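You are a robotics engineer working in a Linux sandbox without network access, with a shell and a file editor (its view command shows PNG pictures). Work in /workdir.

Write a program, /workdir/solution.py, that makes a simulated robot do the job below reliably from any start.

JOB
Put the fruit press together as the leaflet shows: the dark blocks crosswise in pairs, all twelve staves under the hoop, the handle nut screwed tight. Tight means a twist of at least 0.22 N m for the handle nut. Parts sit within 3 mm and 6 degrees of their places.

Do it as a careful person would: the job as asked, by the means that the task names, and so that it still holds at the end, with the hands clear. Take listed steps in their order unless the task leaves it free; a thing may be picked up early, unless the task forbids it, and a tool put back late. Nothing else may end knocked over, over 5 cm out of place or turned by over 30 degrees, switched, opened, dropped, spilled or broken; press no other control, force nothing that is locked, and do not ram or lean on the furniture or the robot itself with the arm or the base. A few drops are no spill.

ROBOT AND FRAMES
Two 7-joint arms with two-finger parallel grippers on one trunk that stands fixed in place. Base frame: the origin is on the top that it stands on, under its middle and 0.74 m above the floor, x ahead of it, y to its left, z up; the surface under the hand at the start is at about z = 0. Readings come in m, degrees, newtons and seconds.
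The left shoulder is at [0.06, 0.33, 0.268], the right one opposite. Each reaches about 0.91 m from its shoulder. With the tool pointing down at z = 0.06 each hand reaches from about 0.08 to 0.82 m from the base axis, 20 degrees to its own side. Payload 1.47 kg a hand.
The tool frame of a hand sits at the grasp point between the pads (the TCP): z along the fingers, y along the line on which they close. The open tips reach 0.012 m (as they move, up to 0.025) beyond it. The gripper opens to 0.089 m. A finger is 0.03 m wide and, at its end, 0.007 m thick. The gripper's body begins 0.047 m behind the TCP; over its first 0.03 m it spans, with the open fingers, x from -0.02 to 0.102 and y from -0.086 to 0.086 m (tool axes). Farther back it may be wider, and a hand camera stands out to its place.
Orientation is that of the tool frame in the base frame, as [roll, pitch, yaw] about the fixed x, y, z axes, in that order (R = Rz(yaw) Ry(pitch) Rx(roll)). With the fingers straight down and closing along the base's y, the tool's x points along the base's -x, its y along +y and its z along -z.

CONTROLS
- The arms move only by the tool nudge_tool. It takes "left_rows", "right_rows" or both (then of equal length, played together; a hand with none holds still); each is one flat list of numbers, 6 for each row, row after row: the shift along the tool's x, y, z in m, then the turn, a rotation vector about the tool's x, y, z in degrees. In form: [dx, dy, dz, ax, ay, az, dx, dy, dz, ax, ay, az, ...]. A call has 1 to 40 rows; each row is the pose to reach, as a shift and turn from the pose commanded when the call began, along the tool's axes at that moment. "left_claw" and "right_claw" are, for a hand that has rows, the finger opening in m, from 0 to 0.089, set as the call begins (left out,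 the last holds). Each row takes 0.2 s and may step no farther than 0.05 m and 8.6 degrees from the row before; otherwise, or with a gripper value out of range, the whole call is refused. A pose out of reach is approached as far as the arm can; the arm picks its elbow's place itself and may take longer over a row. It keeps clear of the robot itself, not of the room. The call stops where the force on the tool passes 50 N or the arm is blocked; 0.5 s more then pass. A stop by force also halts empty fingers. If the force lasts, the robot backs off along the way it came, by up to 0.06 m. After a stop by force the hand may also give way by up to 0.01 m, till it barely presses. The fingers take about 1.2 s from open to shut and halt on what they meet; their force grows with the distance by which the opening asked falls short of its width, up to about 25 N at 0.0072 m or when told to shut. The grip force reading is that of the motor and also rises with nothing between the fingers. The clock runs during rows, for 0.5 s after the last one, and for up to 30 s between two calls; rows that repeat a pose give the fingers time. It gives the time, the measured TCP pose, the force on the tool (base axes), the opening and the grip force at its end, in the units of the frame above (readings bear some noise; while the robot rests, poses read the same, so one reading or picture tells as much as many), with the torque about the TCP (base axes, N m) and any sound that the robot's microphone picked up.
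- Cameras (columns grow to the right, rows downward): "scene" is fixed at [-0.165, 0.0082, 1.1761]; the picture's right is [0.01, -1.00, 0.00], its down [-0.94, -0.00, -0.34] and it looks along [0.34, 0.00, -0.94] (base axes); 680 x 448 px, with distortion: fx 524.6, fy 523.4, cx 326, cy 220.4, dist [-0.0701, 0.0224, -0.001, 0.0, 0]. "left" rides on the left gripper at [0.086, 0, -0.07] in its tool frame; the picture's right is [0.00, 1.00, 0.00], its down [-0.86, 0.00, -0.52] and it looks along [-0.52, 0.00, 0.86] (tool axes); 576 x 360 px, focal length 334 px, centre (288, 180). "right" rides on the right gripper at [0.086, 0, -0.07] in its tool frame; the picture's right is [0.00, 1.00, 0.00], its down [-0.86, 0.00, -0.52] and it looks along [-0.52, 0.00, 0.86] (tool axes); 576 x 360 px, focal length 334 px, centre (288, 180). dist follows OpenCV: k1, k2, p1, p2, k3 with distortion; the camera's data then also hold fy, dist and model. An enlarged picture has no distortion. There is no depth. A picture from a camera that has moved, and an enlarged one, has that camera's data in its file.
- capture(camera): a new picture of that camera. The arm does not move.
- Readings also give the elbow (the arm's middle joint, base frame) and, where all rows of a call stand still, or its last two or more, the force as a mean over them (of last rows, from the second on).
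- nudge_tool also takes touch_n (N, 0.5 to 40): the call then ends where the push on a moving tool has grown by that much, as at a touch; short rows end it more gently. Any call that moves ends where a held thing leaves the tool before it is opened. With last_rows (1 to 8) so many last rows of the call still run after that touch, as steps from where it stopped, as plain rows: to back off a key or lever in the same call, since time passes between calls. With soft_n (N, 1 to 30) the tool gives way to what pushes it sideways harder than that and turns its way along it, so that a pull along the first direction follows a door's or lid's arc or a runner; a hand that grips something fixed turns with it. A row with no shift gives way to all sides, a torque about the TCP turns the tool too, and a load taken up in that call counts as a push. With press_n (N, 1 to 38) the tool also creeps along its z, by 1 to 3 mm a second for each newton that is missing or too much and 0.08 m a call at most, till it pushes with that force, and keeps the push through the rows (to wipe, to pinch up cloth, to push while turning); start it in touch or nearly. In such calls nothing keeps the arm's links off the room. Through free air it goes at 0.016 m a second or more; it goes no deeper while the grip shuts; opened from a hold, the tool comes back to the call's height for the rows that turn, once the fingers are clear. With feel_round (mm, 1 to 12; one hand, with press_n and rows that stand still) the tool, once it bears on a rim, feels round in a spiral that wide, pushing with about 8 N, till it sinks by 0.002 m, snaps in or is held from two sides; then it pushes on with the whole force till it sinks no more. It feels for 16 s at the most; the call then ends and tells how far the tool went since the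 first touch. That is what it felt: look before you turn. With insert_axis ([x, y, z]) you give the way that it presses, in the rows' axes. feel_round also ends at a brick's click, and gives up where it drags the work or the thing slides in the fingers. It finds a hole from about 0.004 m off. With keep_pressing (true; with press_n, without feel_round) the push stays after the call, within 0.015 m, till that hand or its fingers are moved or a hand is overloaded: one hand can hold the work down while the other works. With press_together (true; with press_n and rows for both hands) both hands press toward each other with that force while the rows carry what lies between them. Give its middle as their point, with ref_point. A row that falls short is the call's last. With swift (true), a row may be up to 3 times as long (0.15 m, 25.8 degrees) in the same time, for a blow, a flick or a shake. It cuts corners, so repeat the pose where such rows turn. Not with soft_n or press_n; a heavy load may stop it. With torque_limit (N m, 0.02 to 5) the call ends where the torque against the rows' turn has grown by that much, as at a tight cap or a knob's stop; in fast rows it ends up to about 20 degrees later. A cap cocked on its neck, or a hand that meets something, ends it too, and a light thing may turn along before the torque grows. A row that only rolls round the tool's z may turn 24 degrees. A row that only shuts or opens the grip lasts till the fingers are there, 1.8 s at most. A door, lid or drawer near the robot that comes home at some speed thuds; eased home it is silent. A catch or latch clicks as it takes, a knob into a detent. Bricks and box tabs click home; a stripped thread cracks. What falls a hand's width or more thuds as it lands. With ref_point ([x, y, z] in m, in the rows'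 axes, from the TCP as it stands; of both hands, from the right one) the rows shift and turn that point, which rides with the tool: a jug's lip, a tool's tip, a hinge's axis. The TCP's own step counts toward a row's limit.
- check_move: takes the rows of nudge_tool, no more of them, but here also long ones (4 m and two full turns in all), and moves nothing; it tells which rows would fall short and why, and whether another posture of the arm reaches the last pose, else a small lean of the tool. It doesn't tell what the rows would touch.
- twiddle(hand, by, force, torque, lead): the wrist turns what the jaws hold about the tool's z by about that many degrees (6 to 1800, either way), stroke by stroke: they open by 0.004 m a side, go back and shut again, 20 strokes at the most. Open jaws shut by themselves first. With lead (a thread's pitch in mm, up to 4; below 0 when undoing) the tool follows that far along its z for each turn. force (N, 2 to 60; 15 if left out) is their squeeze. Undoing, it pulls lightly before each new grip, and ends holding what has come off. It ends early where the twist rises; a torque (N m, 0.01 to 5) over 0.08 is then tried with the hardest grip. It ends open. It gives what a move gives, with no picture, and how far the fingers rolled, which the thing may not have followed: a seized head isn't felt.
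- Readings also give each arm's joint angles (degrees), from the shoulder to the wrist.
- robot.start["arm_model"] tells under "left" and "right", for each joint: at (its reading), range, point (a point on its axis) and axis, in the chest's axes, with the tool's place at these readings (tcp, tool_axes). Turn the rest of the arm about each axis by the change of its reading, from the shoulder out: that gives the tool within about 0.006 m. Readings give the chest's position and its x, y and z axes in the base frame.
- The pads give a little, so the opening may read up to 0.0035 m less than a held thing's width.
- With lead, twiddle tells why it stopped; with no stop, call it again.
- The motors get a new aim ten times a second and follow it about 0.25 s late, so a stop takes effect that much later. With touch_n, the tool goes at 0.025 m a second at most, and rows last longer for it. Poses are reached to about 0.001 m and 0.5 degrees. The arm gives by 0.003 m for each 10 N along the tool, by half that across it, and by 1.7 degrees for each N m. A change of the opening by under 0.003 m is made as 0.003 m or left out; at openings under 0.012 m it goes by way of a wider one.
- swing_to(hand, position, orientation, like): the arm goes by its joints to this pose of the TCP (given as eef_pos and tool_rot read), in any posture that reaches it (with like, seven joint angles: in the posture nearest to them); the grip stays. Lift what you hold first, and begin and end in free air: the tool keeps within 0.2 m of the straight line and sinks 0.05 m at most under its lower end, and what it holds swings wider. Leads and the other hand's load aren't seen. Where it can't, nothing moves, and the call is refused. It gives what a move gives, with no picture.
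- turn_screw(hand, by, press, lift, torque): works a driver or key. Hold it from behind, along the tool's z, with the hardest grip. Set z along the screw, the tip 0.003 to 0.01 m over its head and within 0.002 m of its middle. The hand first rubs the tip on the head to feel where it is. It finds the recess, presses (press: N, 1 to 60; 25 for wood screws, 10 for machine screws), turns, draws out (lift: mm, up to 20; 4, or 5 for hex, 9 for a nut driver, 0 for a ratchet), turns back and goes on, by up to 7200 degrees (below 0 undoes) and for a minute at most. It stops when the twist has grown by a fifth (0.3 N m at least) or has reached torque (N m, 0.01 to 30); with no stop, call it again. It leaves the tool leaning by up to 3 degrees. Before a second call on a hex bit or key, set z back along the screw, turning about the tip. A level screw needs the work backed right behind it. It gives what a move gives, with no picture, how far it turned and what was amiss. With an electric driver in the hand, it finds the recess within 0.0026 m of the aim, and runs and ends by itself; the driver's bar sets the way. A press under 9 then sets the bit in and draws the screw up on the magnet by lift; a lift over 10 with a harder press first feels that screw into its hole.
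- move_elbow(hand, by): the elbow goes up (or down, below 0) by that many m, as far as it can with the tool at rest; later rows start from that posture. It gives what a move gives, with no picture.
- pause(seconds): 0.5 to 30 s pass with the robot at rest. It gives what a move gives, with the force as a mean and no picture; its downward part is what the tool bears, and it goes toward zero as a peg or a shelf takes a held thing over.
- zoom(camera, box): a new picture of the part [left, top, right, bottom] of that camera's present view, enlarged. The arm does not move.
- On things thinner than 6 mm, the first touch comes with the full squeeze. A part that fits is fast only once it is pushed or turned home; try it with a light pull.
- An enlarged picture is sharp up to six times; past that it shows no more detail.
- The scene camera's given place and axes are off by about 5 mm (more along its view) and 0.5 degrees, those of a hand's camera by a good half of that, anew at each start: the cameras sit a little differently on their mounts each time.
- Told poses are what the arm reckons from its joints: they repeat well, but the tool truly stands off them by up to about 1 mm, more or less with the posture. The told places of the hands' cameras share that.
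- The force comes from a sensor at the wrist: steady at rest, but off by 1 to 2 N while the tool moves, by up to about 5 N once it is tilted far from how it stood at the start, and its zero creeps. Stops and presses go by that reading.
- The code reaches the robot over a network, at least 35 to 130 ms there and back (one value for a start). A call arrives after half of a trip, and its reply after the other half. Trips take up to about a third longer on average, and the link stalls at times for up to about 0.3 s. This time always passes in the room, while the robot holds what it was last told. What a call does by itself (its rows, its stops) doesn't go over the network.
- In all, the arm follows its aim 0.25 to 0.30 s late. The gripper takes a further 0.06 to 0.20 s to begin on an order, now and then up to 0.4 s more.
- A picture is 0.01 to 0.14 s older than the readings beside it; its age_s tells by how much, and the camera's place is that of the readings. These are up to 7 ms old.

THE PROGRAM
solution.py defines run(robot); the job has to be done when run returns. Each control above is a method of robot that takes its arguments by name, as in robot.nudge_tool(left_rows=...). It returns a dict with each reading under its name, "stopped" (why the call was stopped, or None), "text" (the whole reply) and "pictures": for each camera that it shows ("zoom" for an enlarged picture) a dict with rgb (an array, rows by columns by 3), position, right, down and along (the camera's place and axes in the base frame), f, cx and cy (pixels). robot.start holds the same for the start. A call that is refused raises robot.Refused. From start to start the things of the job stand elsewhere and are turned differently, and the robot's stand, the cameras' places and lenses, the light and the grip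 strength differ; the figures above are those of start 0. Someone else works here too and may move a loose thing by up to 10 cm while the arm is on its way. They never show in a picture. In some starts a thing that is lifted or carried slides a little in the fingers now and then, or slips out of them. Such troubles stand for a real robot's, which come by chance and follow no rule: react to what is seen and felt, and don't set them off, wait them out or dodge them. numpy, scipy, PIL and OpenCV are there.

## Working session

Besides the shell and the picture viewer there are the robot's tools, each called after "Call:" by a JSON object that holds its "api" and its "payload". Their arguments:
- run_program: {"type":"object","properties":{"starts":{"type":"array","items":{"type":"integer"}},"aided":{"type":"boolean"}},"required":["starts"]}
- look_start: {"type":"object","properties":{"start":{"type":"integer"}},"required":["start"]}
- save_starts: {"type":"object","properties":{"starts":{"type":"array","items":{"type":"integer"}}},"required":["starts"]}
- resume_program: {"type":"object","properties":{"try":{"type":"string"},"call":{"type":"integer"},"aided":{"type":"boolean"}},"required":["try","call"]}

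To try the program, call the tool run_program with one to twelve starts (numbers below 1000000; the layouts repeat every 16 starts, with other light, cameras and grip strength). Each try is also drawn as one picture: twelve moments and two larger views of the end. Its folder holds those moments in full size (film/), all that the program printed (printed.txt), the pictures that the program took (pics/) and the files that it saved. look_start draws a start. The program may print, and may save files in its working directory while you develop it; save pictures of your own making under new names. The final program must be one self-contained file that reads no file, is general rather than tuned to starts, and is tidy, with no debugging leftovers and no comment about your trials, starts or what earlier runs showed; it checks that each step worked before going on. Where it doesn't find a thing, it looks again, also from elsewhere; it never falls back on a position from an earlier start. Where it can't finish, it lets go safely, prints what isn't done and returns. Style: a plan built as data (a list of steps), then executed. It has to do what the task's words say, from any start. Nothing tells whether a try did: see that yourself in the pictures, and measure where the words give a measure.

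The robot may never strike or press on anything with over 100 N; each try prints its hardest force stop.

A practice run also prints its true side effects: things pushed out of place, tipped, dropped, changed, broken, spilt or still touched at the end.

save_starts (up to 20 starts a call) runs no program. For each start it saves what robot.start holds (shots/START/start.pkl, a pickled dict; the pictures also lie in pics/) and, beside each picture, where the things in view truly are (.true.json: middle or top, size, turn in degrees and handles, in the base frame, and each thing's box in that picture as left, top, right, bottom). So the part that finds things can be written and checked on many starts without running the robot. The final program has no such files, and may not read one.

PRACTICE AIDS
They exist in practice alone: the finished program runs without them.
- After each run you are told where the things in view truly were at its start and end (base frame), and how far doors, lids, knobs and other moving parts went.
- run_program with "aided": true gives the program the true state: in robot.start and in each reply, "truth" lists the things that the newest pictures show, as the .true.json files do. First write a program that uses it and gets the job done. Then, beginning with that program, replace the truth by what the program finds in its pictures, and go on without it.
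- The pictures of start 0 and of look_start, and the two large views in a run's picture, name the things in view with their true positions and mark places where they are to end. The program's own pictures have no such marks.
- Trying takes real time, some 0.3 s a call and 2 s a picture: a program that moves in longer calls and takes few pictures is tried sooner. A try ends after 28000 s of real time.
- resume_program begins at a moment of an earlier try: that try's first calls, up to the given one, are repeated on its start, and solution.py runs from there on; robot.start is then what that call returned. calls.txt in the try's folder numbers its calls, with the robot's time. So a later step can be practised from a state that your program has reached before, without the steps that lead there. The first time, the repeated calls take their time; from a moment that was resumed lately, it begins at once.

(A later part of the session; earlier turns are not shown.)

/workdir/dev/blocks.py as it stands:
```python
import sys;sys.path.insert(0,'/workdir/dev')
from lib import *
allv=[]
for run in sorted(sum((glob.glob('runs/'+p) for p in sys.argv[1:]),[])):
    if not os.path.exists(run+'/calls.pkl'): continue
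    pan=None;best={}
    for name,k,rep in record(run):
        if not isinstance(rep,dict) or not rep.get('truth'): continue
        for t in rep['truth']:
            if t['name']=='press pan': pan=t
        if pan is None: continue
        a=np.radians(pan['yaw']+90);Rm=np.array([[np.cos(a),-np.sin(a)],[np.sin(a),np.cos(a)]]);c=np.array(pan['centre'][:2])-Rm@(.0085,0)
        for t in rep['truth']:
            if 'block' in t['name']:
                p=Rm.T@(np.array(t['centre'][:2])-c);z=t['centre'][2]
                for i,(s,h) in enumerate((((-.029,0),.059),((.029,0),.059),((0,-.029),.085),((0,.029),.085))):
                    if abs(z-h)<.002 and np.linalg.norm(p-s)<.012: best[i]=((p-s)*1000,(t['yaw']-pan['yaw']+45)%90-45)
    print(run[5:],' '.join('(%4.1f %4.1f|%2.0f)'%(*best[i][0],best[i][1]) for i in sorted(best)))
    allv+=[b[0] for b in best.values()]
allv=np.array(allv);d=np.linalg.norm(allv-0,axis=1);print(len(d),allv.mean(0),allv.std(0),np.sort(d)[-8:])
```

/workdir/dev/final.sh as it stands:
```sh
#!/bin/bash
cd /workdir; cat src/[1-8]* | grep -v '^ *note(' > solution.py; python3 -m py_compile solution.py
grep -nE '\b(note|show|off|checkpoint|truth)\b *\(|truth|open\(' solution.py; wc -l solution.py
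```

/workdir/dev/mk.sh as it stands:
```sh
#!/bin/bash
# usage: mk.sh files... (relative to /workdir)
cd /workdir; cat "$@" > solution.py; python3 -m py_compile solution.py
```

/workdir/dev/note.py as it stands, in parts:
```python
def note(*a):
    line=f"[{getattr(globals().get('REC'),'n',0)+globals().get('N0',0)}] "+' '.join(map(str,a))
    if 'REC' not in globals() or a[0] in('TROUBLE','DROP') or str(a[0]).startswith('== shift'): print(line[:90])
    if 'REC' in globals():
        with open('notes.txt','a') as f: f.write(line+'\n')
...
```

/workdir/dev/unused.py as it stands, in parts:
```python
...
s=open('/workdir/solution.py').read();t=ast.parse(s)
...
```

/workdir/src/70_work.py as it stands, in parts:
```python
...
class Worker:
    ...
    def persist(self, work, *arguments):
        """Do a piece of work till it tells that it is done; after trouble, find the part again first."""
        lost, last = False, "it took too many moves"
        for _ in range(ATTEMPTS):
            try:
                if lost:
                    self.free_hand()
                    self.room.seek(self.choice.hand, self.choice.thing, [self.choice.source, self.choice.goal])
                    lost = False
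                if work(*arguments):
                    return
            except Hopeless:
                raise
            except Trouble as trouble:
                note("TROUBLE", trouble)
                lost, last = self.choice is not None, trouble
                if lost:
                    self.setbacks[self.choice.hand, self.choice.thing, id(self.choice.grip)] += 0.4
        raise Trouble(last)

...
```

View /workdir/runs/034_start1005/film.png

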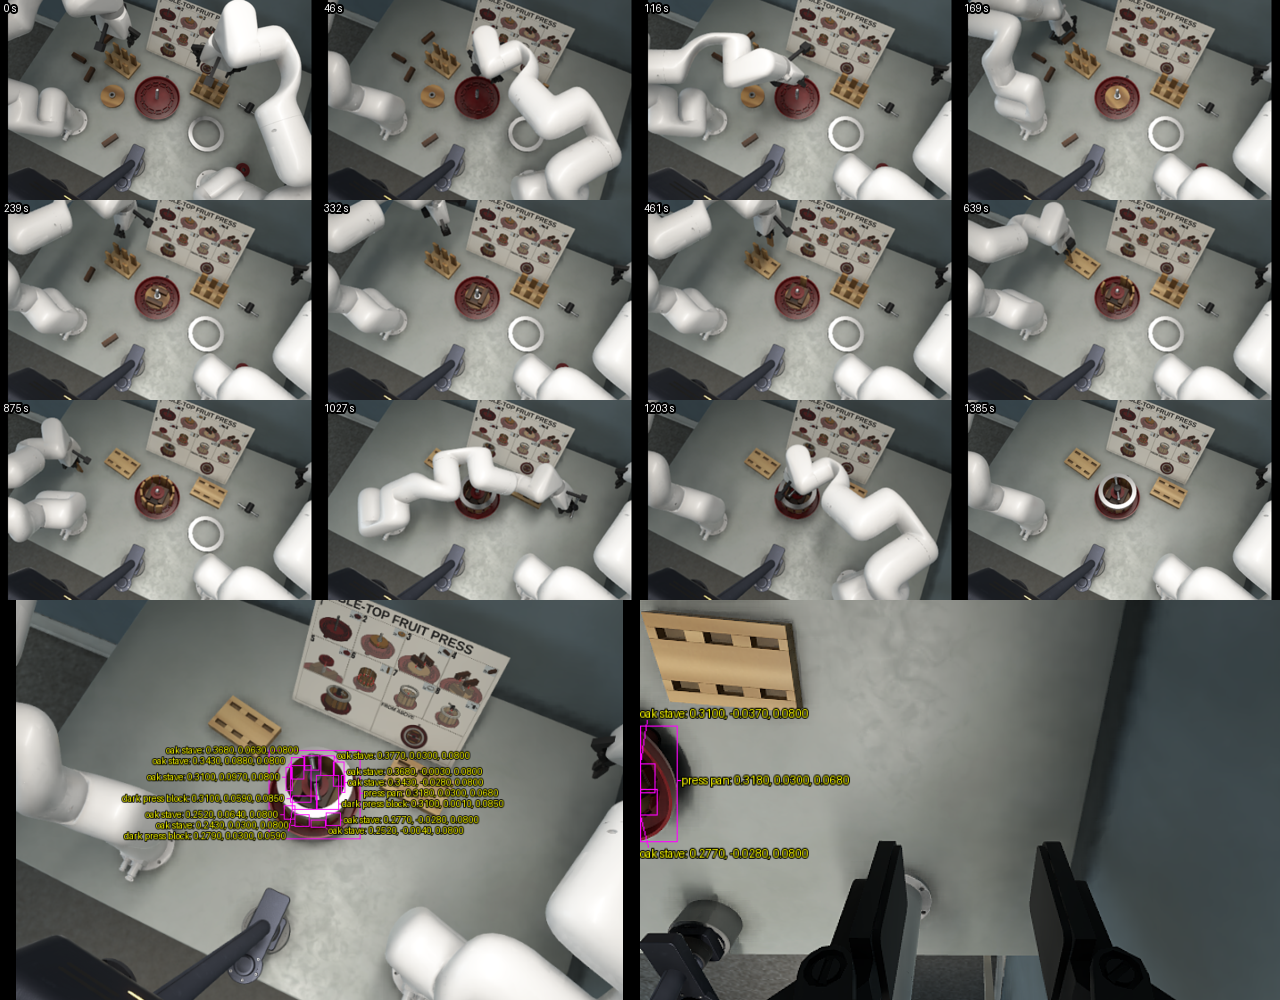

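```bash
cd /workdir; cat > tmp/endview.py <<'E'
import sys,glob,os
from PIL import Image, ImageDraw
runs=sorted(glob.glob('runs/'+sys.argv[1]))
W,H=576,360
tiles=[]
for r in runs:
    last=sorted(glob.glob(r+'/pics/*.png'))[-1]
    film=sorted(glob.glob(r+'/film/*.png'))[-1]
    a=Image.open(last).convert('RGB').resize((432,270));b=Image.open(film).convert('RGB');b=b.resize((int(b.width*270/b.height),270))
    t=Image.new('RGB',(850,270));t.paste(a,(0,0));t.paste(b,(434,0));ImageDraw.Draw(t).text((4,4),r[5:],fill='yellow');tiles.append(t)
m=Image.new('RGB',(1700,270*((len(tiles)+1)//2)))
for i,t in enumerate(tiles): m.paste(t,(850*(i%2),270*(i//2)))
m.save(sys.argv[2])
E
python3 tmp/endview.py '034*' tmp/end034.png; ls runs/034_start1005/pics | tail -4; for r in runs/034*; do echo $r; cat $r/printed.txt; grep -c . $r/calls.txt; grep -v -E 'capture$|swing_to$|nudge_tool$|zoom$' $r/calls.txt | head; done
```

```text
814_right.json
814_right.png
824_right.json
824_right.png
runs/034_start1000
The handle nut is down and bore a twist of 0.47 N m.
The press is put together.
757
runs/034_start1001
The handle nut is down and bore a twist of 0.45 N m.
The press is put together.
695
runs/034_start1002
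The handle nut is down and bore a twist of 0.50 N m.
The press is put together.
767
runs/034_start1003
The handle nut is down and bore a twist of 0.46 N m.
The press is put together.
742
runs/034_start1004
The handle nut is down and bore a twist of 0.42 N m.
The press is put together.
750
runs/034_start1005
The handle nut is down and bore a twist of 0.47 N m.
The press is put together.
770
runs/034_start1006
The handle nut is down and bore a twist of 0.41 N m.
The press is put together.
711
runs/034_start1007
The handle nut is down and bore a twist of 0.42 N m.
The press is put together.
830
```

View /workdir/tmp/end034.png

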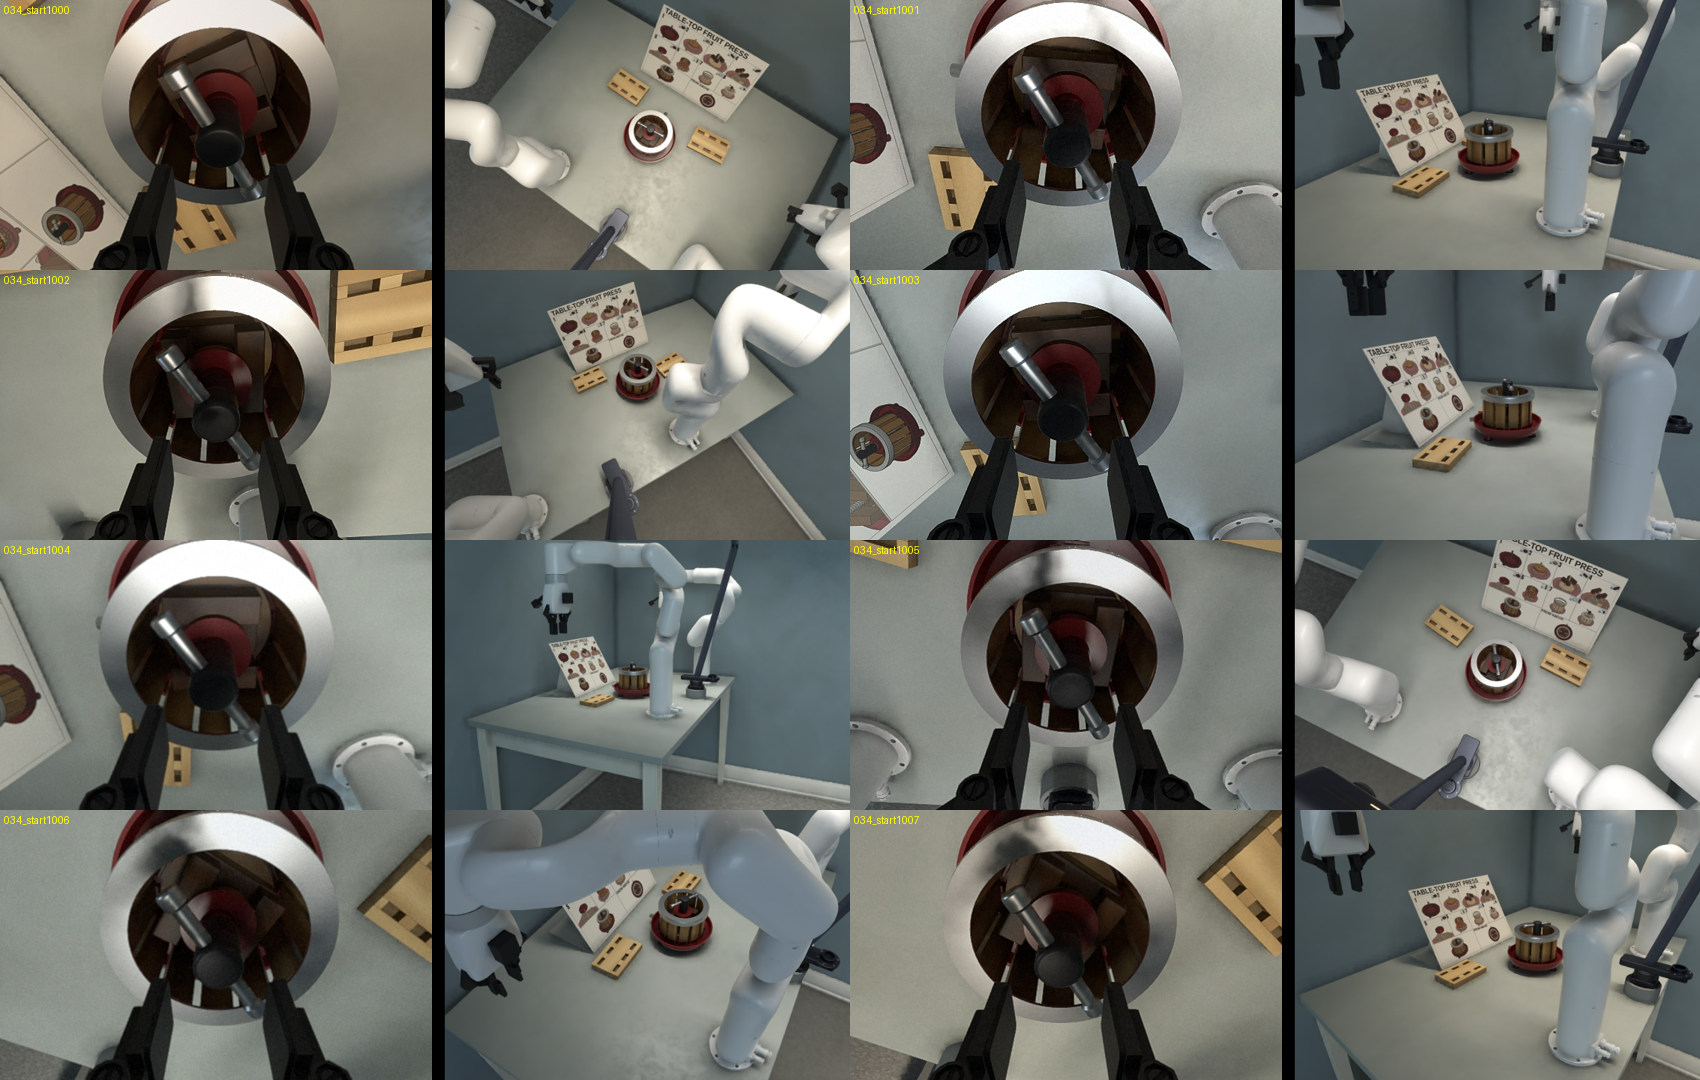

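```bash
cd /workdir; export OMP_NUM_THREADS=1 OPENBLAS_NUM_THREADS=1; cat tmp/t11.py; python3 dev/blocks.py '033*' '032*'; grep -h -A12 '== hoop' runs/033*/printed.txt | grep -E 'lower|placed' | head -60
```

```text
import glob,re,numpy as np
np.set_printoptions(precision=2,suppress=True)
rows={}
for f in sorted(glob.glob('runs/02[89]*/notes.txt')+glob.glob('runs/03[02]*/notes.txt')):
    part=None;low=None;inh=None
    for l in open(f):
        m=re.match(r'\[\d+\] == (\w+)',l)
        if m: part=m[1];low=None
        v=re.search(r'\(([-\d. ]+)\|([-\d. ]+)\)',l)
        if '] in hand' in l: inh=[float(x) for x in v[1].split()]
        if '] lower' in l: low=[float(x) for x in v[1].split()]
        if '] placed' in l and low is not None:
            rows.setdefault(part,[]).append(low+[float(x) for x in v[1].split()]+inh);low=None
for p,r in rows.items():
    r=np.array(r);print(p,len(r),'lower mean',r[:,:3].mean(0),'sd',r[:,:3].std(0),'placed mean',r[:,3:6].mean(0),'sd',r[:,3:6].std(0),'inhand',r[:,6:].mean(0),r[:,6:].std(0))
    print('   corr',[round(np.corrcoef(r[:,i],r[:,3+i])[0,1],2) for i in range(3)],'resid',(r[:,3:6]-r[:,:3]).std(0),'worst',np.sort(np.linalg.norm(r[:,3:6],axis=1))[-8:], 'corr inhand',[round(np.corrcoef(r[:,6+i],r[:,3+i]-r[:,i])[0,1],2) for i in range(3)])
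032_start118 (-0.2 -1.2| 0) ( 0.3 -1.2| 0) (-0.2 -0.3| 0)
032_start128 ( 0.5  0.0| 0) ( 0.5  1.0|-1) ( 0.5 -1.0| 0)
032_start129 ( 0.5  0.0| 0) ( 0.5  0.0| 0) ( 1.5  0.0| 0)
032_start131 (-0.4 -0.1|-1) (-0.6 -0.2| 0) (-0.4  1.1| 0)
032_start132 ( 0.5  0.0|-1) ( 0.5  1.0| 0) ( 0.5  1.0| 0)
032_start133 ( 0.5  0.0|-1) ( 0.5 -1.0| 0) ( 0.5  0.0| 1)
032_start138 ( 0.5  0.0|-1) ( 1.5 -2.0| 0) ( 1.5 -1.0| 0)
032_start139 ( 0.5  0.0| 0) (-0.5  0.0| 0) ( 1.5 -1.0| 0)
033_start146 (-0.5  0.0| 0) ( 1.5  1.0| 0) ( 1.5 -0.0| 1)
033_start147 (-0.4 -0.1|-1) ( 0.5  0.7| 0) (-0.6 -0.9| 0)
033_start148 ( 0.5 -1.0| 0) ( 0.5  1.0| 0) ( 0.5  1.0| 0)
033_start150 ( 1.4  0.4| 0) ( 0.3 -1.2| 0) ( 1.1  0.3| 0)
033_start151 ( 0.5  0.4| 0) ( 2.0 -0.1| 1) ( 0.0 -2.1| 1)
033_start152 (-0.5 -1.0| 0) (-0.5  1.0| 0) ( 1.5  1.0| 0) (-0.5 -1.0| 1)
033_start153 ( 0.5  0.0| 0) ( 0.5  0.0| 0) ( 1.5 -1.0| 0)
033_start154 
033_start156 
033_start157 ( 0.5  0.0| 0) ( 0.5  0.0| 0) ( 0.5 -0.0| 0)
033_start158 (-0.5 -1.0| 0) ( 0.5 -1.0| 0) ( 0.5 -1.0| 0)
033_start159 ( 1.5 -1.0| 0) ( 0.5  1.0| 1) ( 0.5 -0.0| 0)
55 [ 0.4808 -0.1754] [0.6687 0.7997] [1.8028 1.8028 1.8028 1.8028 1.8028 2.0106 2.1439 2.5   ]
```

```bash
cd /workdir; for r in runs/034*; do echo -n "$r: "; awk '{print $4}' $r/calls.txt | sed 's/capture/c/;s/swing_to/s/;s/nudge_tool/n/;s/zoom/Z/' | tr -d '\n' | sed -E 's/s+/s/g' | fold -w 4000; echo; echo; done | head -60
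```

```text
runs/034_start1000: ccscscscscscscscscscscscscscscscscnsZnncnnnsncnnnnnnnnnncsZnsZnncnnnscnnnnnnnncsZnncnnnscnnnnnnnnnncsZnncnnnscnnnnnnnnnncsZnnZnnnscnnnnnnnnsZnncnnnscnnnnnnnnnncnsZnnZnnnscnnnnnnnnnncnsZnncnnnscnnnnnnnnnncnscnncnnnscnnnnnnnncnscnncnnnsnscscscsZsZscsZsZscsZsZsZsZnscnncnnnscnnnnnnnncnsZnncnnnscnnnnnnnnnncnscnncnnnscnnnnnnnncnscnncnnnscnnnnnnnnnncnscnncnnnscnnnnnnnnnncnscnncnnnscnnnnnnnnncsZnscnncnnnscnnnnnnnnnncnsZnncnnnscnnnnnnnnnncnsZnncnnnscnnnnnnncnnncnsZnnZnnnscnnnnnnnncnncnsZnncnnnscnnnnnnnnncsnsZnncnnnscnnnnnnnnnsZnncnnnscnnnnnnnnnsnsZnncnnnsncnnnnnnnnnnccsnnnnncsnnnnncsnnnnncsnnnnncsnnnnncsnnnnncsnnnnncsnnnnncsnnnnncsnnnnncsnnnnncsnnnnncsnnnnncsnnnnnnnnncs

runs/034_start1001: ccscscscscscscscscscscscscscscscscnsZnncnnnsncnnnnnnnncnsZnncnnnscnnnnnnnnnncsZnncnnnscnnnnnnnnnncsZnncnnnscnnnnnnnnncnsZnnZnnnscnnnnnnnnnsZnncnnnscnnnnnnnncnsZnnZnnnscnnnnnnncnscnncnnnscnnnnnnnnnncnsZnncnnnscnnnnnnnnnncnsZnncnnnscnnnnnnnnnncnscnncnnnscnnnnnnnncnscnncnnnscnnnnnnnnncnsZnncnnnscnnnnnnnnnncnsZnncnnnscnnnnnnnnnncnscnncnnnscnnnnnnnnnncnsZnncnnnscnnnncncnnncnscnncnnnscnnnnnnnnncnscnncnnnscnnnnnnnnnncnsZnncnnnscnnnnnnnnnncnsZnncnnnscnnnnnnnnncnsZnncnnnscnnnnnnnnnsnsZnscscsZsZsZnncnnnsncnnnnnnnnnnccsnnnnncsnnnnncsnnnnncsnnnnncsnnnnncsnnnnncsnnnnncsnnnnncsnnnnncsnnnnncsnnnnncsnnnnncsnnnnncsnnnnnnncs

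runs/034_start1002: ccscscscscscscscscscscscscscscscnsZnncnnnsncnnnnnnnnnncnsZnncnnnscnnnnnnnnnncsZnncnscsZsZsZnncnnnscnnnnnnnnnncsZnncnnnscnnnnnnnncsZnncnnnscnnnnnnnnncnsZnnZnnnscnnnnnnnnnncnsZnncnnnscnnnnnnnnncnscnncnnnscnnnnnnnnnncnscnncnnnscnnnnnnnnnncnscnncnnnscnnnnnnnnncnsZnncnnnscnnnnnnnnnncnscnncnnnscnnnnnnnncnnncnscnncnnnscnnnnnnnnnncnscnncnnnscnnnnnnnnnncnscnncnnnscnnnnnnnnnncnscnncnnnscnnnnnnnnnncnscnncnnnscnnnnnnnnnncnsZnncnnnscnnnnnnnncnsZnncnnnscnnnnnnnnnnncnsZnncnnnscnnnnnnsZnncnnnscncnnnnncnnnnsZnscsZsZsZnncnnnscnnnnnnnnsZnncnnnscnnnnnnnnnsZnncnnnsncnnnnnnnnccsnnnnncsnnnnncsnnnnncsnnnnncsnnnnncsnnnnncsnnnnncsnnnnncsnnnnncsnnnnncsnnnnncsnnnnncsnnnnncsnnnnncsnnnnnnnnncs

runs/034_start1003: ccscscscscscscscscscscscscscscscscnsZnncnnnsnscsZsZnsZnncnnnsncnnnnnnnnncsZnsZnncnnnscnnnnnnnnnncsZnncnnnnnscsZsZsZnncnnnscnnnnnnncsZnncnnnscnnnnnnnnnncnsZnnZnnnscnnnnncnnnnsZnncnnnscnnnnnncsnsZnnZnnnscnnnnnncncnnncnscnncnnnscnnnnnnnnnncnsZnncnnnscnnnnnnnnnncnsZnncnnnscnnnnnnnnnncnscnncnnnscnnnnnnnnncnscnncnnnscnnnnnnnncnsZnncnnnscnnnnnnnncnsZnncnnnscnnnnnnnnncnsZnncnnnscnnnnnnnnnncnscnncnnnscnnnnnnnnnncnsZnncnnnscnnnnnnnnnncnscnncnnnscnnnnnnnnnncnsZnncnnnscnnnnnnnnnncsnsZnncnnnscnnnnnnnnncsnsZnncnnnscnnnnnnnnnsZnncnnnsncnnnnnnnnnnccsnnnnncsnnnnncsnnnnncsnnnnncsnnnnncsnnnnncsnnnnncsnnnnncsnnnnncsnnnnncsnnnnncsnnnnncsnnnnncsnnnnnnnnnnncs

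runs/034_start1004: ccscscscscscscscscscscscscscscscscnsZnncnnnsncnnnnnnnnnncsZnsZnncnnnscnnnnnnnncsZnncnnnscnnnnnnnnnncsZnncnnnscnnnnnnnncsZnncnnnscnnnnnnnnncsnsZnnZnnnscnnnnnnnncnscnncnnnscnnnnnnnnnncnsZnncnnnscnnnnnnnnncnsZnncnnnscnnnnnnnncnsZnncnnnscnnnnnnnncnscnncnnnscnnnnnnnnncnscnncnnnscnnnnnnnncnscnncnnnscnnnnnnnnnncnscnncnnnscnnnnnncsnscnncnnnsnscsZsZscscsZsZnscnncnnnscnnnnnnnnnncnscnncnnnscnnnnnnnnnncnscnncnnnscnnnnnnnnnncnsZnncnnnscnnnnnnnnnncnsZnncnnnscnnnnnnnncnnncnsZnncnnnscnnnnnnnnnsZnscsZsZnsZnncnnnscnnnnnnnnnsZnncnnnscnnnnnnnnnsZnncnnnsncnnnnnnnnnccsnnnnncsnnnnncsnnnnncsnnnnncsnnnnncsnnnnncsnnnnncsnnnnncsnnnnncsnnnnncsnnnnncsnnnnncsnnnnncsnnnnnnnncs

runs/034_start1005: ccscscscscscscscscscscscscscscscscnsZnncnnnsncnnnnnnnncnsZnncnnnscnnnnnnnncsZnncnnnscnnnnnnnnnncsZnnZnnnscnnnnnnnnnncsZnncnnnscnnnnnnnnnncsnsZnnZnscsZsZsnsZnnZnnnscnnnnnnnnnncsZnsZnncnnnscnnnnnnnncnsZnncnnnscnnnnnnnnnncnscnncnnnscnnnnnnnnncnscnncnnnscnnnnnnnncnscnncnnnscnnnnnnnnnncnsZnncnnnscnnnnnnnnnncnsZnncnnnscnnnnnncnnncnsZnncnnnscnnnnnnnncnscnncnnnscnnnnnnnnnncnsZnncnnnscnnnnnnnncnscnncnnnscnnnnnnnnnncnsZnncnnnscscsZsZscscsZsZnscnnnnnnnnnscsZsZnsZnnZnnnscscscsZsZscsZsZscnnnnnnnncnscnncnnnscnnnnnnncnsZnncnnnscnnnnnnnsnsZnncnnnsncscsZsZsncnnnnnnnnccsnnnnncsnnnnncsnnnnncsnnnnncsnnnnncsnnnnncsnnnnncsnnnnncsnnnnncsnnnnncsnnnnncsnnnnncsnnnnncsnnnnnnncs

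runs/034_start1006: ccscscscscscscscscscscscscscscscscnsZnncnnnsncnnnnnnnnnncsZnsZnncnnnscnnnnnnnncsZnncnnnscnnnnnnnnnncsZnncnnnscnnnnnnnnnncsZnncnnnscnnnnnnnnnncsnsZnnZnnnscnnnnnnncnsZnncnnnscnnnnnnnncnnncnsZnncnnnscnnnnnnnncnscnncnnnscnnnnnnnnnncnscnncnnnscnnnnnnnncnnncnscnncnnnscnnnnnncncncnnnncncnnnnnncnscnncnnnscnnnnnncnnncnscnncnnnscnnnnnnnncnnncnscnncnnnscnnnnnnnncnscnncnnnscnnnnnnnnnncsnscnncnnnscnnnnnnnnnncnscnncnnnscnnnnnnnncnscnncnnnscnnnnnnnnnncnsZnncnnnscnnnnnnnnnncsnsZnncnnnscnnnnnnnnnsZnncnnnsncscsZsZsncnnnnnnnnnnccsnnnnncsnnnnncsnnnnncsnnnnncsnnnnncsnnnnncsnnnnncsnnnnncsnnnnncsnnnnncsnnnnncsnnnnncsnnnnncsnnnnncsnnnnnnncs

runs/034_start1007: ccscscscscscscscscscscscscscscscscnsZnncnnnsncnnnnnnnncsZnsZnnnscsZsZsZnncnnnscnnnnnnnnnncsZnncnnnscnnnnnnnnnncsZnncnnnscnnnnnnnnncsZnncnnnscnnnnnnnnnncnsZnnZnnnscnnnnnnnncnsZnncnnnscnnnnnncnsZnncnnnscnnnnnnnncnscnncnnnscnnnnnnnnnncnscnncnnnscnnnnnnnnnncnscnncnnnscnnnnnnnncnscnncnnnscnnnnnnnnnncnscnncnnnscnnnnnncnscnncnnnscnnnnnnnnnncnscnncnnnnscsZsZnscnncnnnscnnnnnnnnnncnsZnncnnnscnnnnnnnnnncnscnncnnnscnnnnnnnnnncsnscnncnnnscnnnnnnnncnncnsZnncnnnnnscsZsZnsZnncnnnsnscsZsZsnscnncnnnscnnnnnnnnnnncsnsZnscsZsZnsZnncnnnscnnnnnnnsZnncnnnsnnscscsZsZsZnncnnnscnnnnnnnnscsZsZsZnncnnnscnnnnnnnnsZnncnnnsncnnnnnnnnccsnnnnncsnnnnncsnnnnncsnnnnncsnnnnncsnnnnncsnnnnncsnnnnncsnnnnncsnnnnncsnnnnncsnnnnncsnnnnncsnnnnnnnnncs
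```

```bash
cd /workdir; cat > tmp/seq.py <<'E'
"""montage of the pictures of a run between two call numbers"""
import sys,glob,os
from PIL import Image, ImageDraw
run='runs/'+sys.argv[1];a,b=int(sys.argv[2]),int(sys.argv[3])
pics=sorted(glob.glob(run+'/pics/*.png'),key=lambda p:(int(os.path.basename(p).split('_')[0]),p))
sel=[p for p in pics if a<=int(os.path.basename(p).split('_')[0])<=b]
cols=5;W,H=384,240
m=Image.new('RGB',(W*cols,H*((len(sel)+cols-1)//cols)))
for i,p in enumerate(sel):
    t=Image.open(p).convert('RGB').resize((W,H));ImageDraw.Draw(t).text((4,4),os.path.basename(p),fill='yellow');m.paste(t,(W*(i%cols),H*(i//cols)))
m.save('tmp/seq.png');print(len(sel))
E
ls runs/034_start1007/pics | grep png | tr '\n' ' '; grep -n zoom runs/034_start1007/calls.txt | awk '{print $1}' | cut -d: -f1 | tr '\n' ' '
```

```text
000_left.png 000_right.png 000_scene.png 001_left.png 002_right.png 005_left.png 008_right.png 010_right.png 012_right.png 016_left.png 018_left.png 025_right.png 027_right.png 031_right.png 034_right.png 038_right.png 047_left.png 050_left.png 054_left.png 056_left.png 060_left.png 065_zoom.png 069_left.png 078_left.png 089_left.png 091_zoom.png 098_zoom.png 104_left.png 106_zoom.png 108_zoom.png 112_zoom.png 115_left.png 122_left.png 134_left.png 140_zoom.png 143_left.png 152_left.png 165_left.png 170_zoom.png 173_left.png 181_left.png 192_left.png 195_zoom.png 199_left.png 205_left.png 217_left.png 221_zoom.png 225_zoom.png 231_left.png 241_left.png 244_zoom.png 247_left.png 255_left.png 262_left.png 266_zoom.png 269_left.png 274_left.png 284_left.png 287_left.png 290_left.png 298_left.png 309_left.png 313_left.png 316_left.png 321_left.png 333_left.png 336_left.png 339_left.png 344_left.png 354_left.png 357_left.png 360_left.png 367_left.png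 378_left.png 381_left.png 384_left.png 390_left.png 397_left.png 400_left.png 403_left.png 409_left.png 420_left.png 423_left.png 426_left.png 435_left.png 440_zoom.png 444_zoom.png 447_left.png 450_left.png 457_left.png 468_left.png 471_zoom.png 474_left.png 481_left.png 492_left.png 495_left.png 498_left.png 503_left.png 515_left.png 522_right.png 525_right.png 530_right.png 540_right.png 543_right.png 548_zoom.png 551_right.png 558_right.png 561_zoom.png 563_zoom.png 566_zoom.png 569_right.png 579_right.png 584_zoom.png 586_zoom.png 593_left.png 596_left.png 601_left.png 614_left.png 624_zoom.png 628_right.png 630_zoom.png 632_zoom.png 635_zoom.png 638_right.png 644_right.png 656_zoom.png 659_right.png 669_right.png 671_right.png 676_zoom.png 680_zoom.png 688_zoom.png 691_right.png 705_right.png 716_right.png 718_zoom.png 720_zoom.png 724_zoom.png 727_right.png 735_right.png 747_zoom.png 750_right.png 759_right.png 768_right.png 769_right.png 778_right.png 787_right.png 795_right.png 803_right.png 812_right.png 819_right.png 827_right.png 834_right.png 842_right.png 850_right.png 858_right.png 867_right.png 875_right.png 886_right.png 52 74 80 87 89 92 117 144 167 191 194 212 232 397 401 427 501 513 515 518 535 537 574 580 582 585 605 624 628 636 664 666 670 692 
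```

```bash
cd /workdir; python3 tmp/seq.py 034_start1007 548 759
```

```text
39
```

View /workdir/tmp/seq.png

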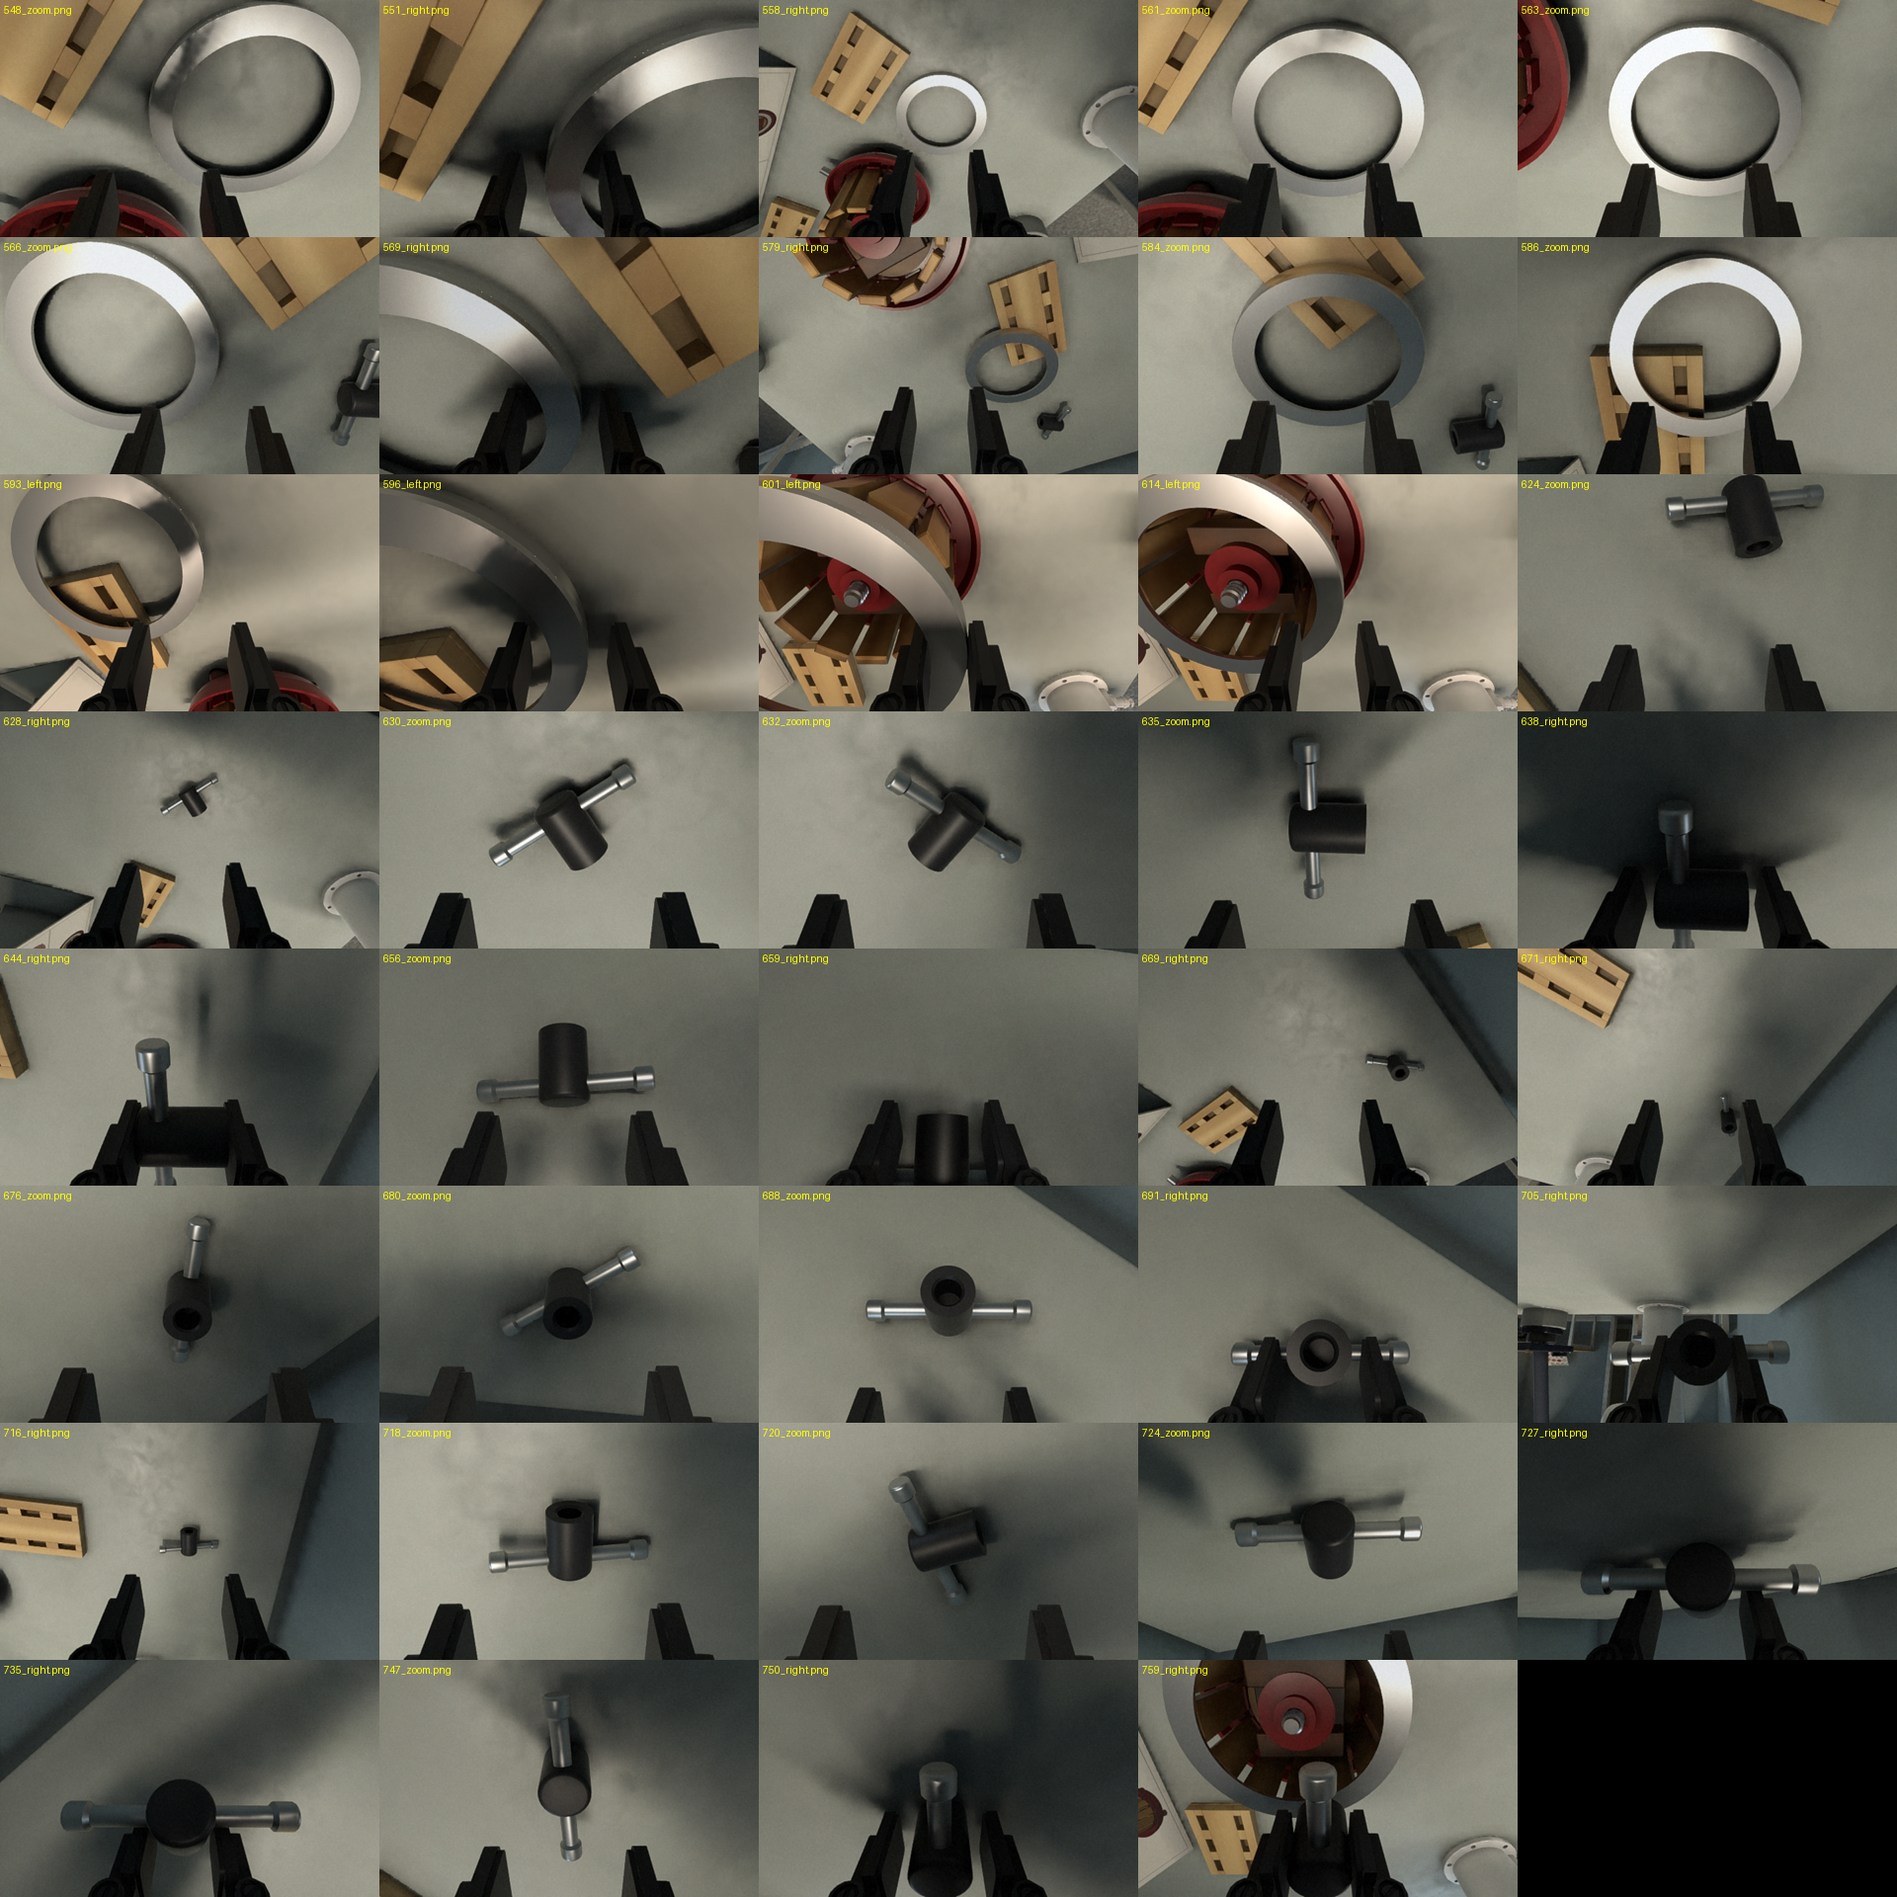

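```bash
cd /workdir; export OMP_NUM_THREADS=1 OPENBLAS_NUM_THREADS=1; cp -r src tmp/src_run34; sed -e "s#glob.glob('runs/02\[89\]\*/notes.txt')+glob.glob('runs/03\[02\]\*/notes.txt')#glob.glob('runs/'+__import__('sys').argv[1]+'/notes.txt')#" tmp/t11.py > dev/placed.py; python3 dev/placed.py '033*'; python3 dev/placed.py '03[02]*' | grep -A1 hoop; cat dev/note.py; cat dev/full.sh; grep -h -A14 '== hoop' runs/033*/notes.txt | grep -E 'lower|placed' | head -60
```

```text
disc 10 lower mean [-0.44  0.07  1.29] sd [0.6  0.42 0.29] placed mean [ 0.01 -0.09  1.67] sd [0.57 0.3  0.42] inhand [-0.08  0.11  0.14] [0.47 0.34 0.32]
   corr [np.float64(0.92), np.float64(0.6), np.float64(0.62)] resid [0.23 0.34 0.33] worst [1.44 1.47 1.82 1.94 1.95 2.19 2.28 2.29] corr inhand [np.float64(-0.56), np.float64(-0.61), np.float64(-0.38)]
block 40 lower mean [-0.14 -0.11  0.27] sd [0.44 0.43 0.72] placed mean [ 0.07 -0.09  0.19] sd [0.51 0.56 0.34] inhand [ 0.06  0.02 -0.25] [0.38 0.29 0.87]
   corr [np.float64(0.71), np.float64(0.7), np.float64(0.09)] resid [0.37 0.41 0.76] worst [1.02 1.08 1.1  1.12 1.23 1.31 1.35 1.58] corr inhand [np.float64(0.04), np.float64(0.07), np.float64(0.12)]
collar 10 lower mean [-0.3   0.17  0.54] sd [0.4  0.47 0.6 ] placed mean [-0.42 -0.05  0.29] sd [0.55 0.69 0.5 ] inhand [ 0.36  0.02 -0.09] [0.77 0.68 0.31]
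   corr [np.float64(0.86), np.float64(0.71), np.float64(0.71)] resid [0.29 0.49 0.43] worst [0.66 0.75 1.1  1.21 1.32 1.35 1.42 1.76] corr inhand [np.float64(0.05), np.float64(-0.23), np.float64(-0.81)]
stave 120 lower mean [ 0.08 -0.18  0.22] sd [0.39 0.43 0.9 ] placed mean [ 0.06 -0.28  0.1 ] sd [0.46 0.56 0.34] inhand [-0.01 -0.1  -0.63] [0.46 0.22 1.27]
   corr [np.float64(0.17), np.float64(-0.05), np.float64(-0.02)] resid [0.55 0.72 0.96] worst [1.37 1.39 1.43 1.46 1.49 1.52 1.67 1.76] corr inhand [np.float64(-0.18), np.float64(0.47), np.float64(-0.47)]
hoop 10 lower mean [-0.03 -0.35  0.54] sd [0.48 0.62 1.05] placed mean [ 0.44 -0.17  0.89] sd [0.57 0.68 0.38] inhand [-0.56 -1.04 -1.43] [0.32 1.24 1.71]
   corr [np.float64(0.73), np.float64(0.52), np.float64(0.22)] resid [0.4  0.64 1.03] worst [0.97 1.1  1.17 1.21 1.37 1.48 1.85 2.33] corr inhand [np.float64(-0.13), np.float64(0.1), np.float64(-0.71)]
nut 10 lower mean [-0.02  0.26 -0.52] sd [0.35 0.3  0.37] placed mean [-0.05 -0.07 -0.34] sd [0.4  0.41 0.36] inhand [ 0.09  0.22 -0.48] [0.38 0.57 0.93]
   corr [np.float64(0.39), np.float64(-0.41), np.float64(-0.01)] resid [0.42 0.59 0.52] worst [0.57 0.59 0.64 0.88 0.9  0.91 0.94 0.97] corr inhand [np.float64(-0.4), np.float64(0.59), np.float64(0.24)]
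hoop 14 lower mean [ 0.98 -0.29  0.25] sd [0.84 0.79 0.84] placed mean [ 1.44 -0.17  0.6 ] sd [0.95 1.09 0.31] inhand [-0.64 -0.32 -1.7 ] [0.4  1.38 1.56]
   corr [np.float64(0.94), np.float64(0.92), np.float64(0.09)] resid [0.33 0.47 0.87] worst [2.27 2.3  2.38 2.45 2.5  2.53 2.72 2.93] corr inhand [np.float64(0.35), np.float64(0.63), np.float64(-0.38)]
def note(*a):
    line=f"[{getattr(globals().get('REC'),'n',0)+globals().get('N0',0)}] "+' '.join(map(str,a))
    if 'REC' not in globals() or a[0] in('TROUBLE','DROP') or str(a[0]).startswith('== shift'): print(line[:90])
    if 'REC' in globals():
        with open('notes.txt','a') as f: f.write(line+'\n')
def show(p):
    t=twist_of(p); return '('+' '.join(f'{v*1000:.1f}' for v in t[:3])+' | '+' '.join(f'{v:.1f}' for v in t[3:])+')'
def off(thing,pose=None):
    tr=getattr(globals().get('REC'),'truth',None)
    if not tr: return ''
    pose=thing.pose if pose is None else pose;m=carry(pose,thing.shape.middle)
    key={'collar':'plate','disc':'disc','nut':'nut','hoop':'hoop','block':'block','stave':'oak stave','pan':'pan','rack':'rack'}[thing.shape.name]
    c=[t for t in tr if key in t['name'] and 'centre' in t]
    if not c: return 'T?'
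    t=min(c,key=lambda t:np.linalg.norm(m-t['centre']));d=pose[:3,:3].T@(m-t['centre'])*1000
    return 'T[%.1f %.1f %.1f tilt %s/%.0f]'%(*d,t.get('tilt'),min(tilt_of(pose),180-tilt_of(pose)))
Rig.force=lambda s,h:np.array(s.state[h+"_contact_force"])
#!/bin/bash
cd /workdir; dev/mk.sh src/[1-8]* dev/note.py dev/state.py dev/rec.py
[519] lower (-0.0 -0.9 0.3 | -0.7 -0.0 0.3) [-0.5 -0.5 -2.9] (0, 0)
[520] lower (-0.0 -1.1 0.4 | -0.7 -0.0 0.3) [-0.6 -0.5 -3.5] trim
[523] placed (0.9 -1.0 1.9 | -0.8 -0.4 0.0) [0.79 1.   0.8 ] T?
[525] placed (-0.0 0.3 -0.9 | 0.0 0.3 -0.0) [0.86 1.   0.89] T?
[637] lower (1.1 0.1 0.0 | -0.2 -0.1 0.2) [-0.4  0.6 -3.1] (0, 0)
[638] lower (0.1 0.3 0.5 | -0.2 -0.2 0.2) [-0.3  0.4 -3. ] trim
[641] placed (0.3 0.6 0.7 | -0.4 -0.1 -0.0) [0.89 0.95 0.72] T?
[539] lower (1.3 0.3 0.5 | -0.2 -0.0 0.4) [ 0.5  0.  -2.9] (0, 0)
[540] lower (-0.1 -0.4 0.9 | -0.2 -0.0 0.4) [ 0.7 -0.1 -3.1] trim
[543] placed (0.5 -0.4 0.9 | 0.2 -0.1 -0.0) [0.91 1.   0.68] T?
[565] lower (0.5 -0.6 -0.5 | 0.1 0.2 -0.1) [ 1.6  0.5 -1.6] (0, 0)
[516] lower (-0.4 0.0 8.7 | 0.1 0.0 -0.1) [ 0.6 -0.2 -2.2] (0, 0)
[518] lower (0.9 1.2 4.7 | -1.0 0.8 0.1) [ 0.  -0.4 -1.6] (0, 0)
[520] lower (0.8 1.9 1.9 | -0.3 0.4 -0.3) [ 0.2 -0.3 -0.7] (0, 0)
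[521] lower (-0.9 -0.7 2.4 | -0.4 0.4 -0.3) [ 0.4  0.  -1.9] trim
[524] placed (-0.5 0.9 0.9 | -0.4 -0.1 0.0) [0.85 0.99 0.65] T?
[534] lower (0.9 -1.3 -0.6 | -0.6 0.3 -0.2) [ 0.4  0.4 -1.9] (0, 0)
[535] lower (-0.0 -0.4 -0.5 | -0.6 0.3 -0.3) [ 0.3  0.3 -2.6] trim
[538] placed (0.5 -0.5 0.4 | 0.1 0.0 0.0) [0.93 1.   0.69] T?
[500] lower (0.5 -1.1 -2.0 | -0.2 0.0 0.1) [-0.2  0.4 -1.9] (0, 0)
[501] lower (-0.5 -1.1 -1.8 | -0.2 0.0 0.1) [-0.5  0.3 -2.6] trim
[504] placed (0.7 -0.7 0.7 | -0.1 -0.3 0.0) [0.94 1.   0.73] T?
[528] lower (0.8 0.0 0.3 | -0.2 -0.4 -0.1) [ 0.   0.1 -3.1] (0, 0)
[528] lower (0.6 0.5 0.3 | -0.0 0.0 -0.0) [ 0.4  0.3 -2.1] (0, 0)
[529] lower (1.1 0.3 0.4 | -0.0 0.0 -0.0) [ 0.1  0.  -2.5] trim
[532] placed (1.6 0.6 0.7 | 0.3 -0.1 0.0) [0.91 1.   0.69] T?
[552] lower (-0.0 -0.4 -0.5 | -0.3 -0.2 0.0) [0.3 0.5 0.2] (0, 0)
[522] lower (0.0 -0.7 1.0 | 0.1 0.1 0.1) [ 0.   0.3 -0.6] (0, 0)
[523] lower (-0.1 -0.8 1.0 | 0.1 0.1 0.1) [-0.2  0.4 -1.4] trim
[526] placed (0.5 -1.2 0.7 | -0.2 -0.2 0.0) [0.96 1.   0.69] T?
[516] lower (0.8 -1.3 0.8 | -0.4 0.1 -0.2) [ 0.   0.7 -0.7] (0, 0)
[517] lower (-0.1 0.9 0.9 | -0.3 0.1 -0.3) [ 0.2  0.1 -1.9] trim
[520] placed (-0.4 -0.1 1.1 | -0.4 -0.1 0.0) [0.89 1.   0.69] T?
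[487] lower (-0.3 1.2 1.3 | -0.1 0.5 -0.4) [-0.4 -0.3 -0.8] (0, 0)
[488] lower (0.2 -0.5 1.2 | -0.1 0.5 -0.4) [-0.6  0.1 -2. ] trim
[491] placed (0.3 0.1 0.9 | -0.4 -0.3 0.0) [0.84 1.   0.71] T?
[514] lower (-0.0 0.9 1.9 | -0.2 -0.2 0.0) [-0.2 -0.2 -1.5] (0, 0)
```

```bash
cd /workdir; python3 - <<'E'
p='src/70_work.py';s=open(p).read()
a='''                note("TROUBLE", trouble)
                lost, last'''
b='''                note("setback", trouble)
                print(f"Setback: {trouble}.")
                lost, last'''
assert s.count(a)==1
open(p,'w').write(s.replace(a,b))
E
dev/final.sh; python3 dev/unused.py; grep -n -B8 -A6 Setback: solution.py; md5sum solution.py; rm -rf runs/00[2-9]*/pics runs/01*/pics; df -h /workdir | tail -1
```

```text
1968 solution.py
long lines []
1810-                    self.free_hand()
1811-                    self.room.seek(self.choice.hand, self.choice.thing, [self.choice.source, self.choice.goal])
1812-                    lost = False
1813-                if work(*arguments):
1814-                    return
1815-            except Hopeless:
1816-                raise
1817-            except Trouble as trouble:
1818:                print(f"Setback: {trouble}.")
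1819-                lost, last = self.choice is not None, trouble
1820-                if lost:
1821-                    self.setbacks[self.choice.hand, self.choice.thing, id(self.choice.grip)] += 0.4
1822-        raise Trouble(last)
1823-
1824-    def try_to_fit(self, shape, seats, mouth, count):
f62c674d232f3aa1da9f97228f8d9f09  solution.py
/dev/vda        252G  6.9G   75G   9% /
```

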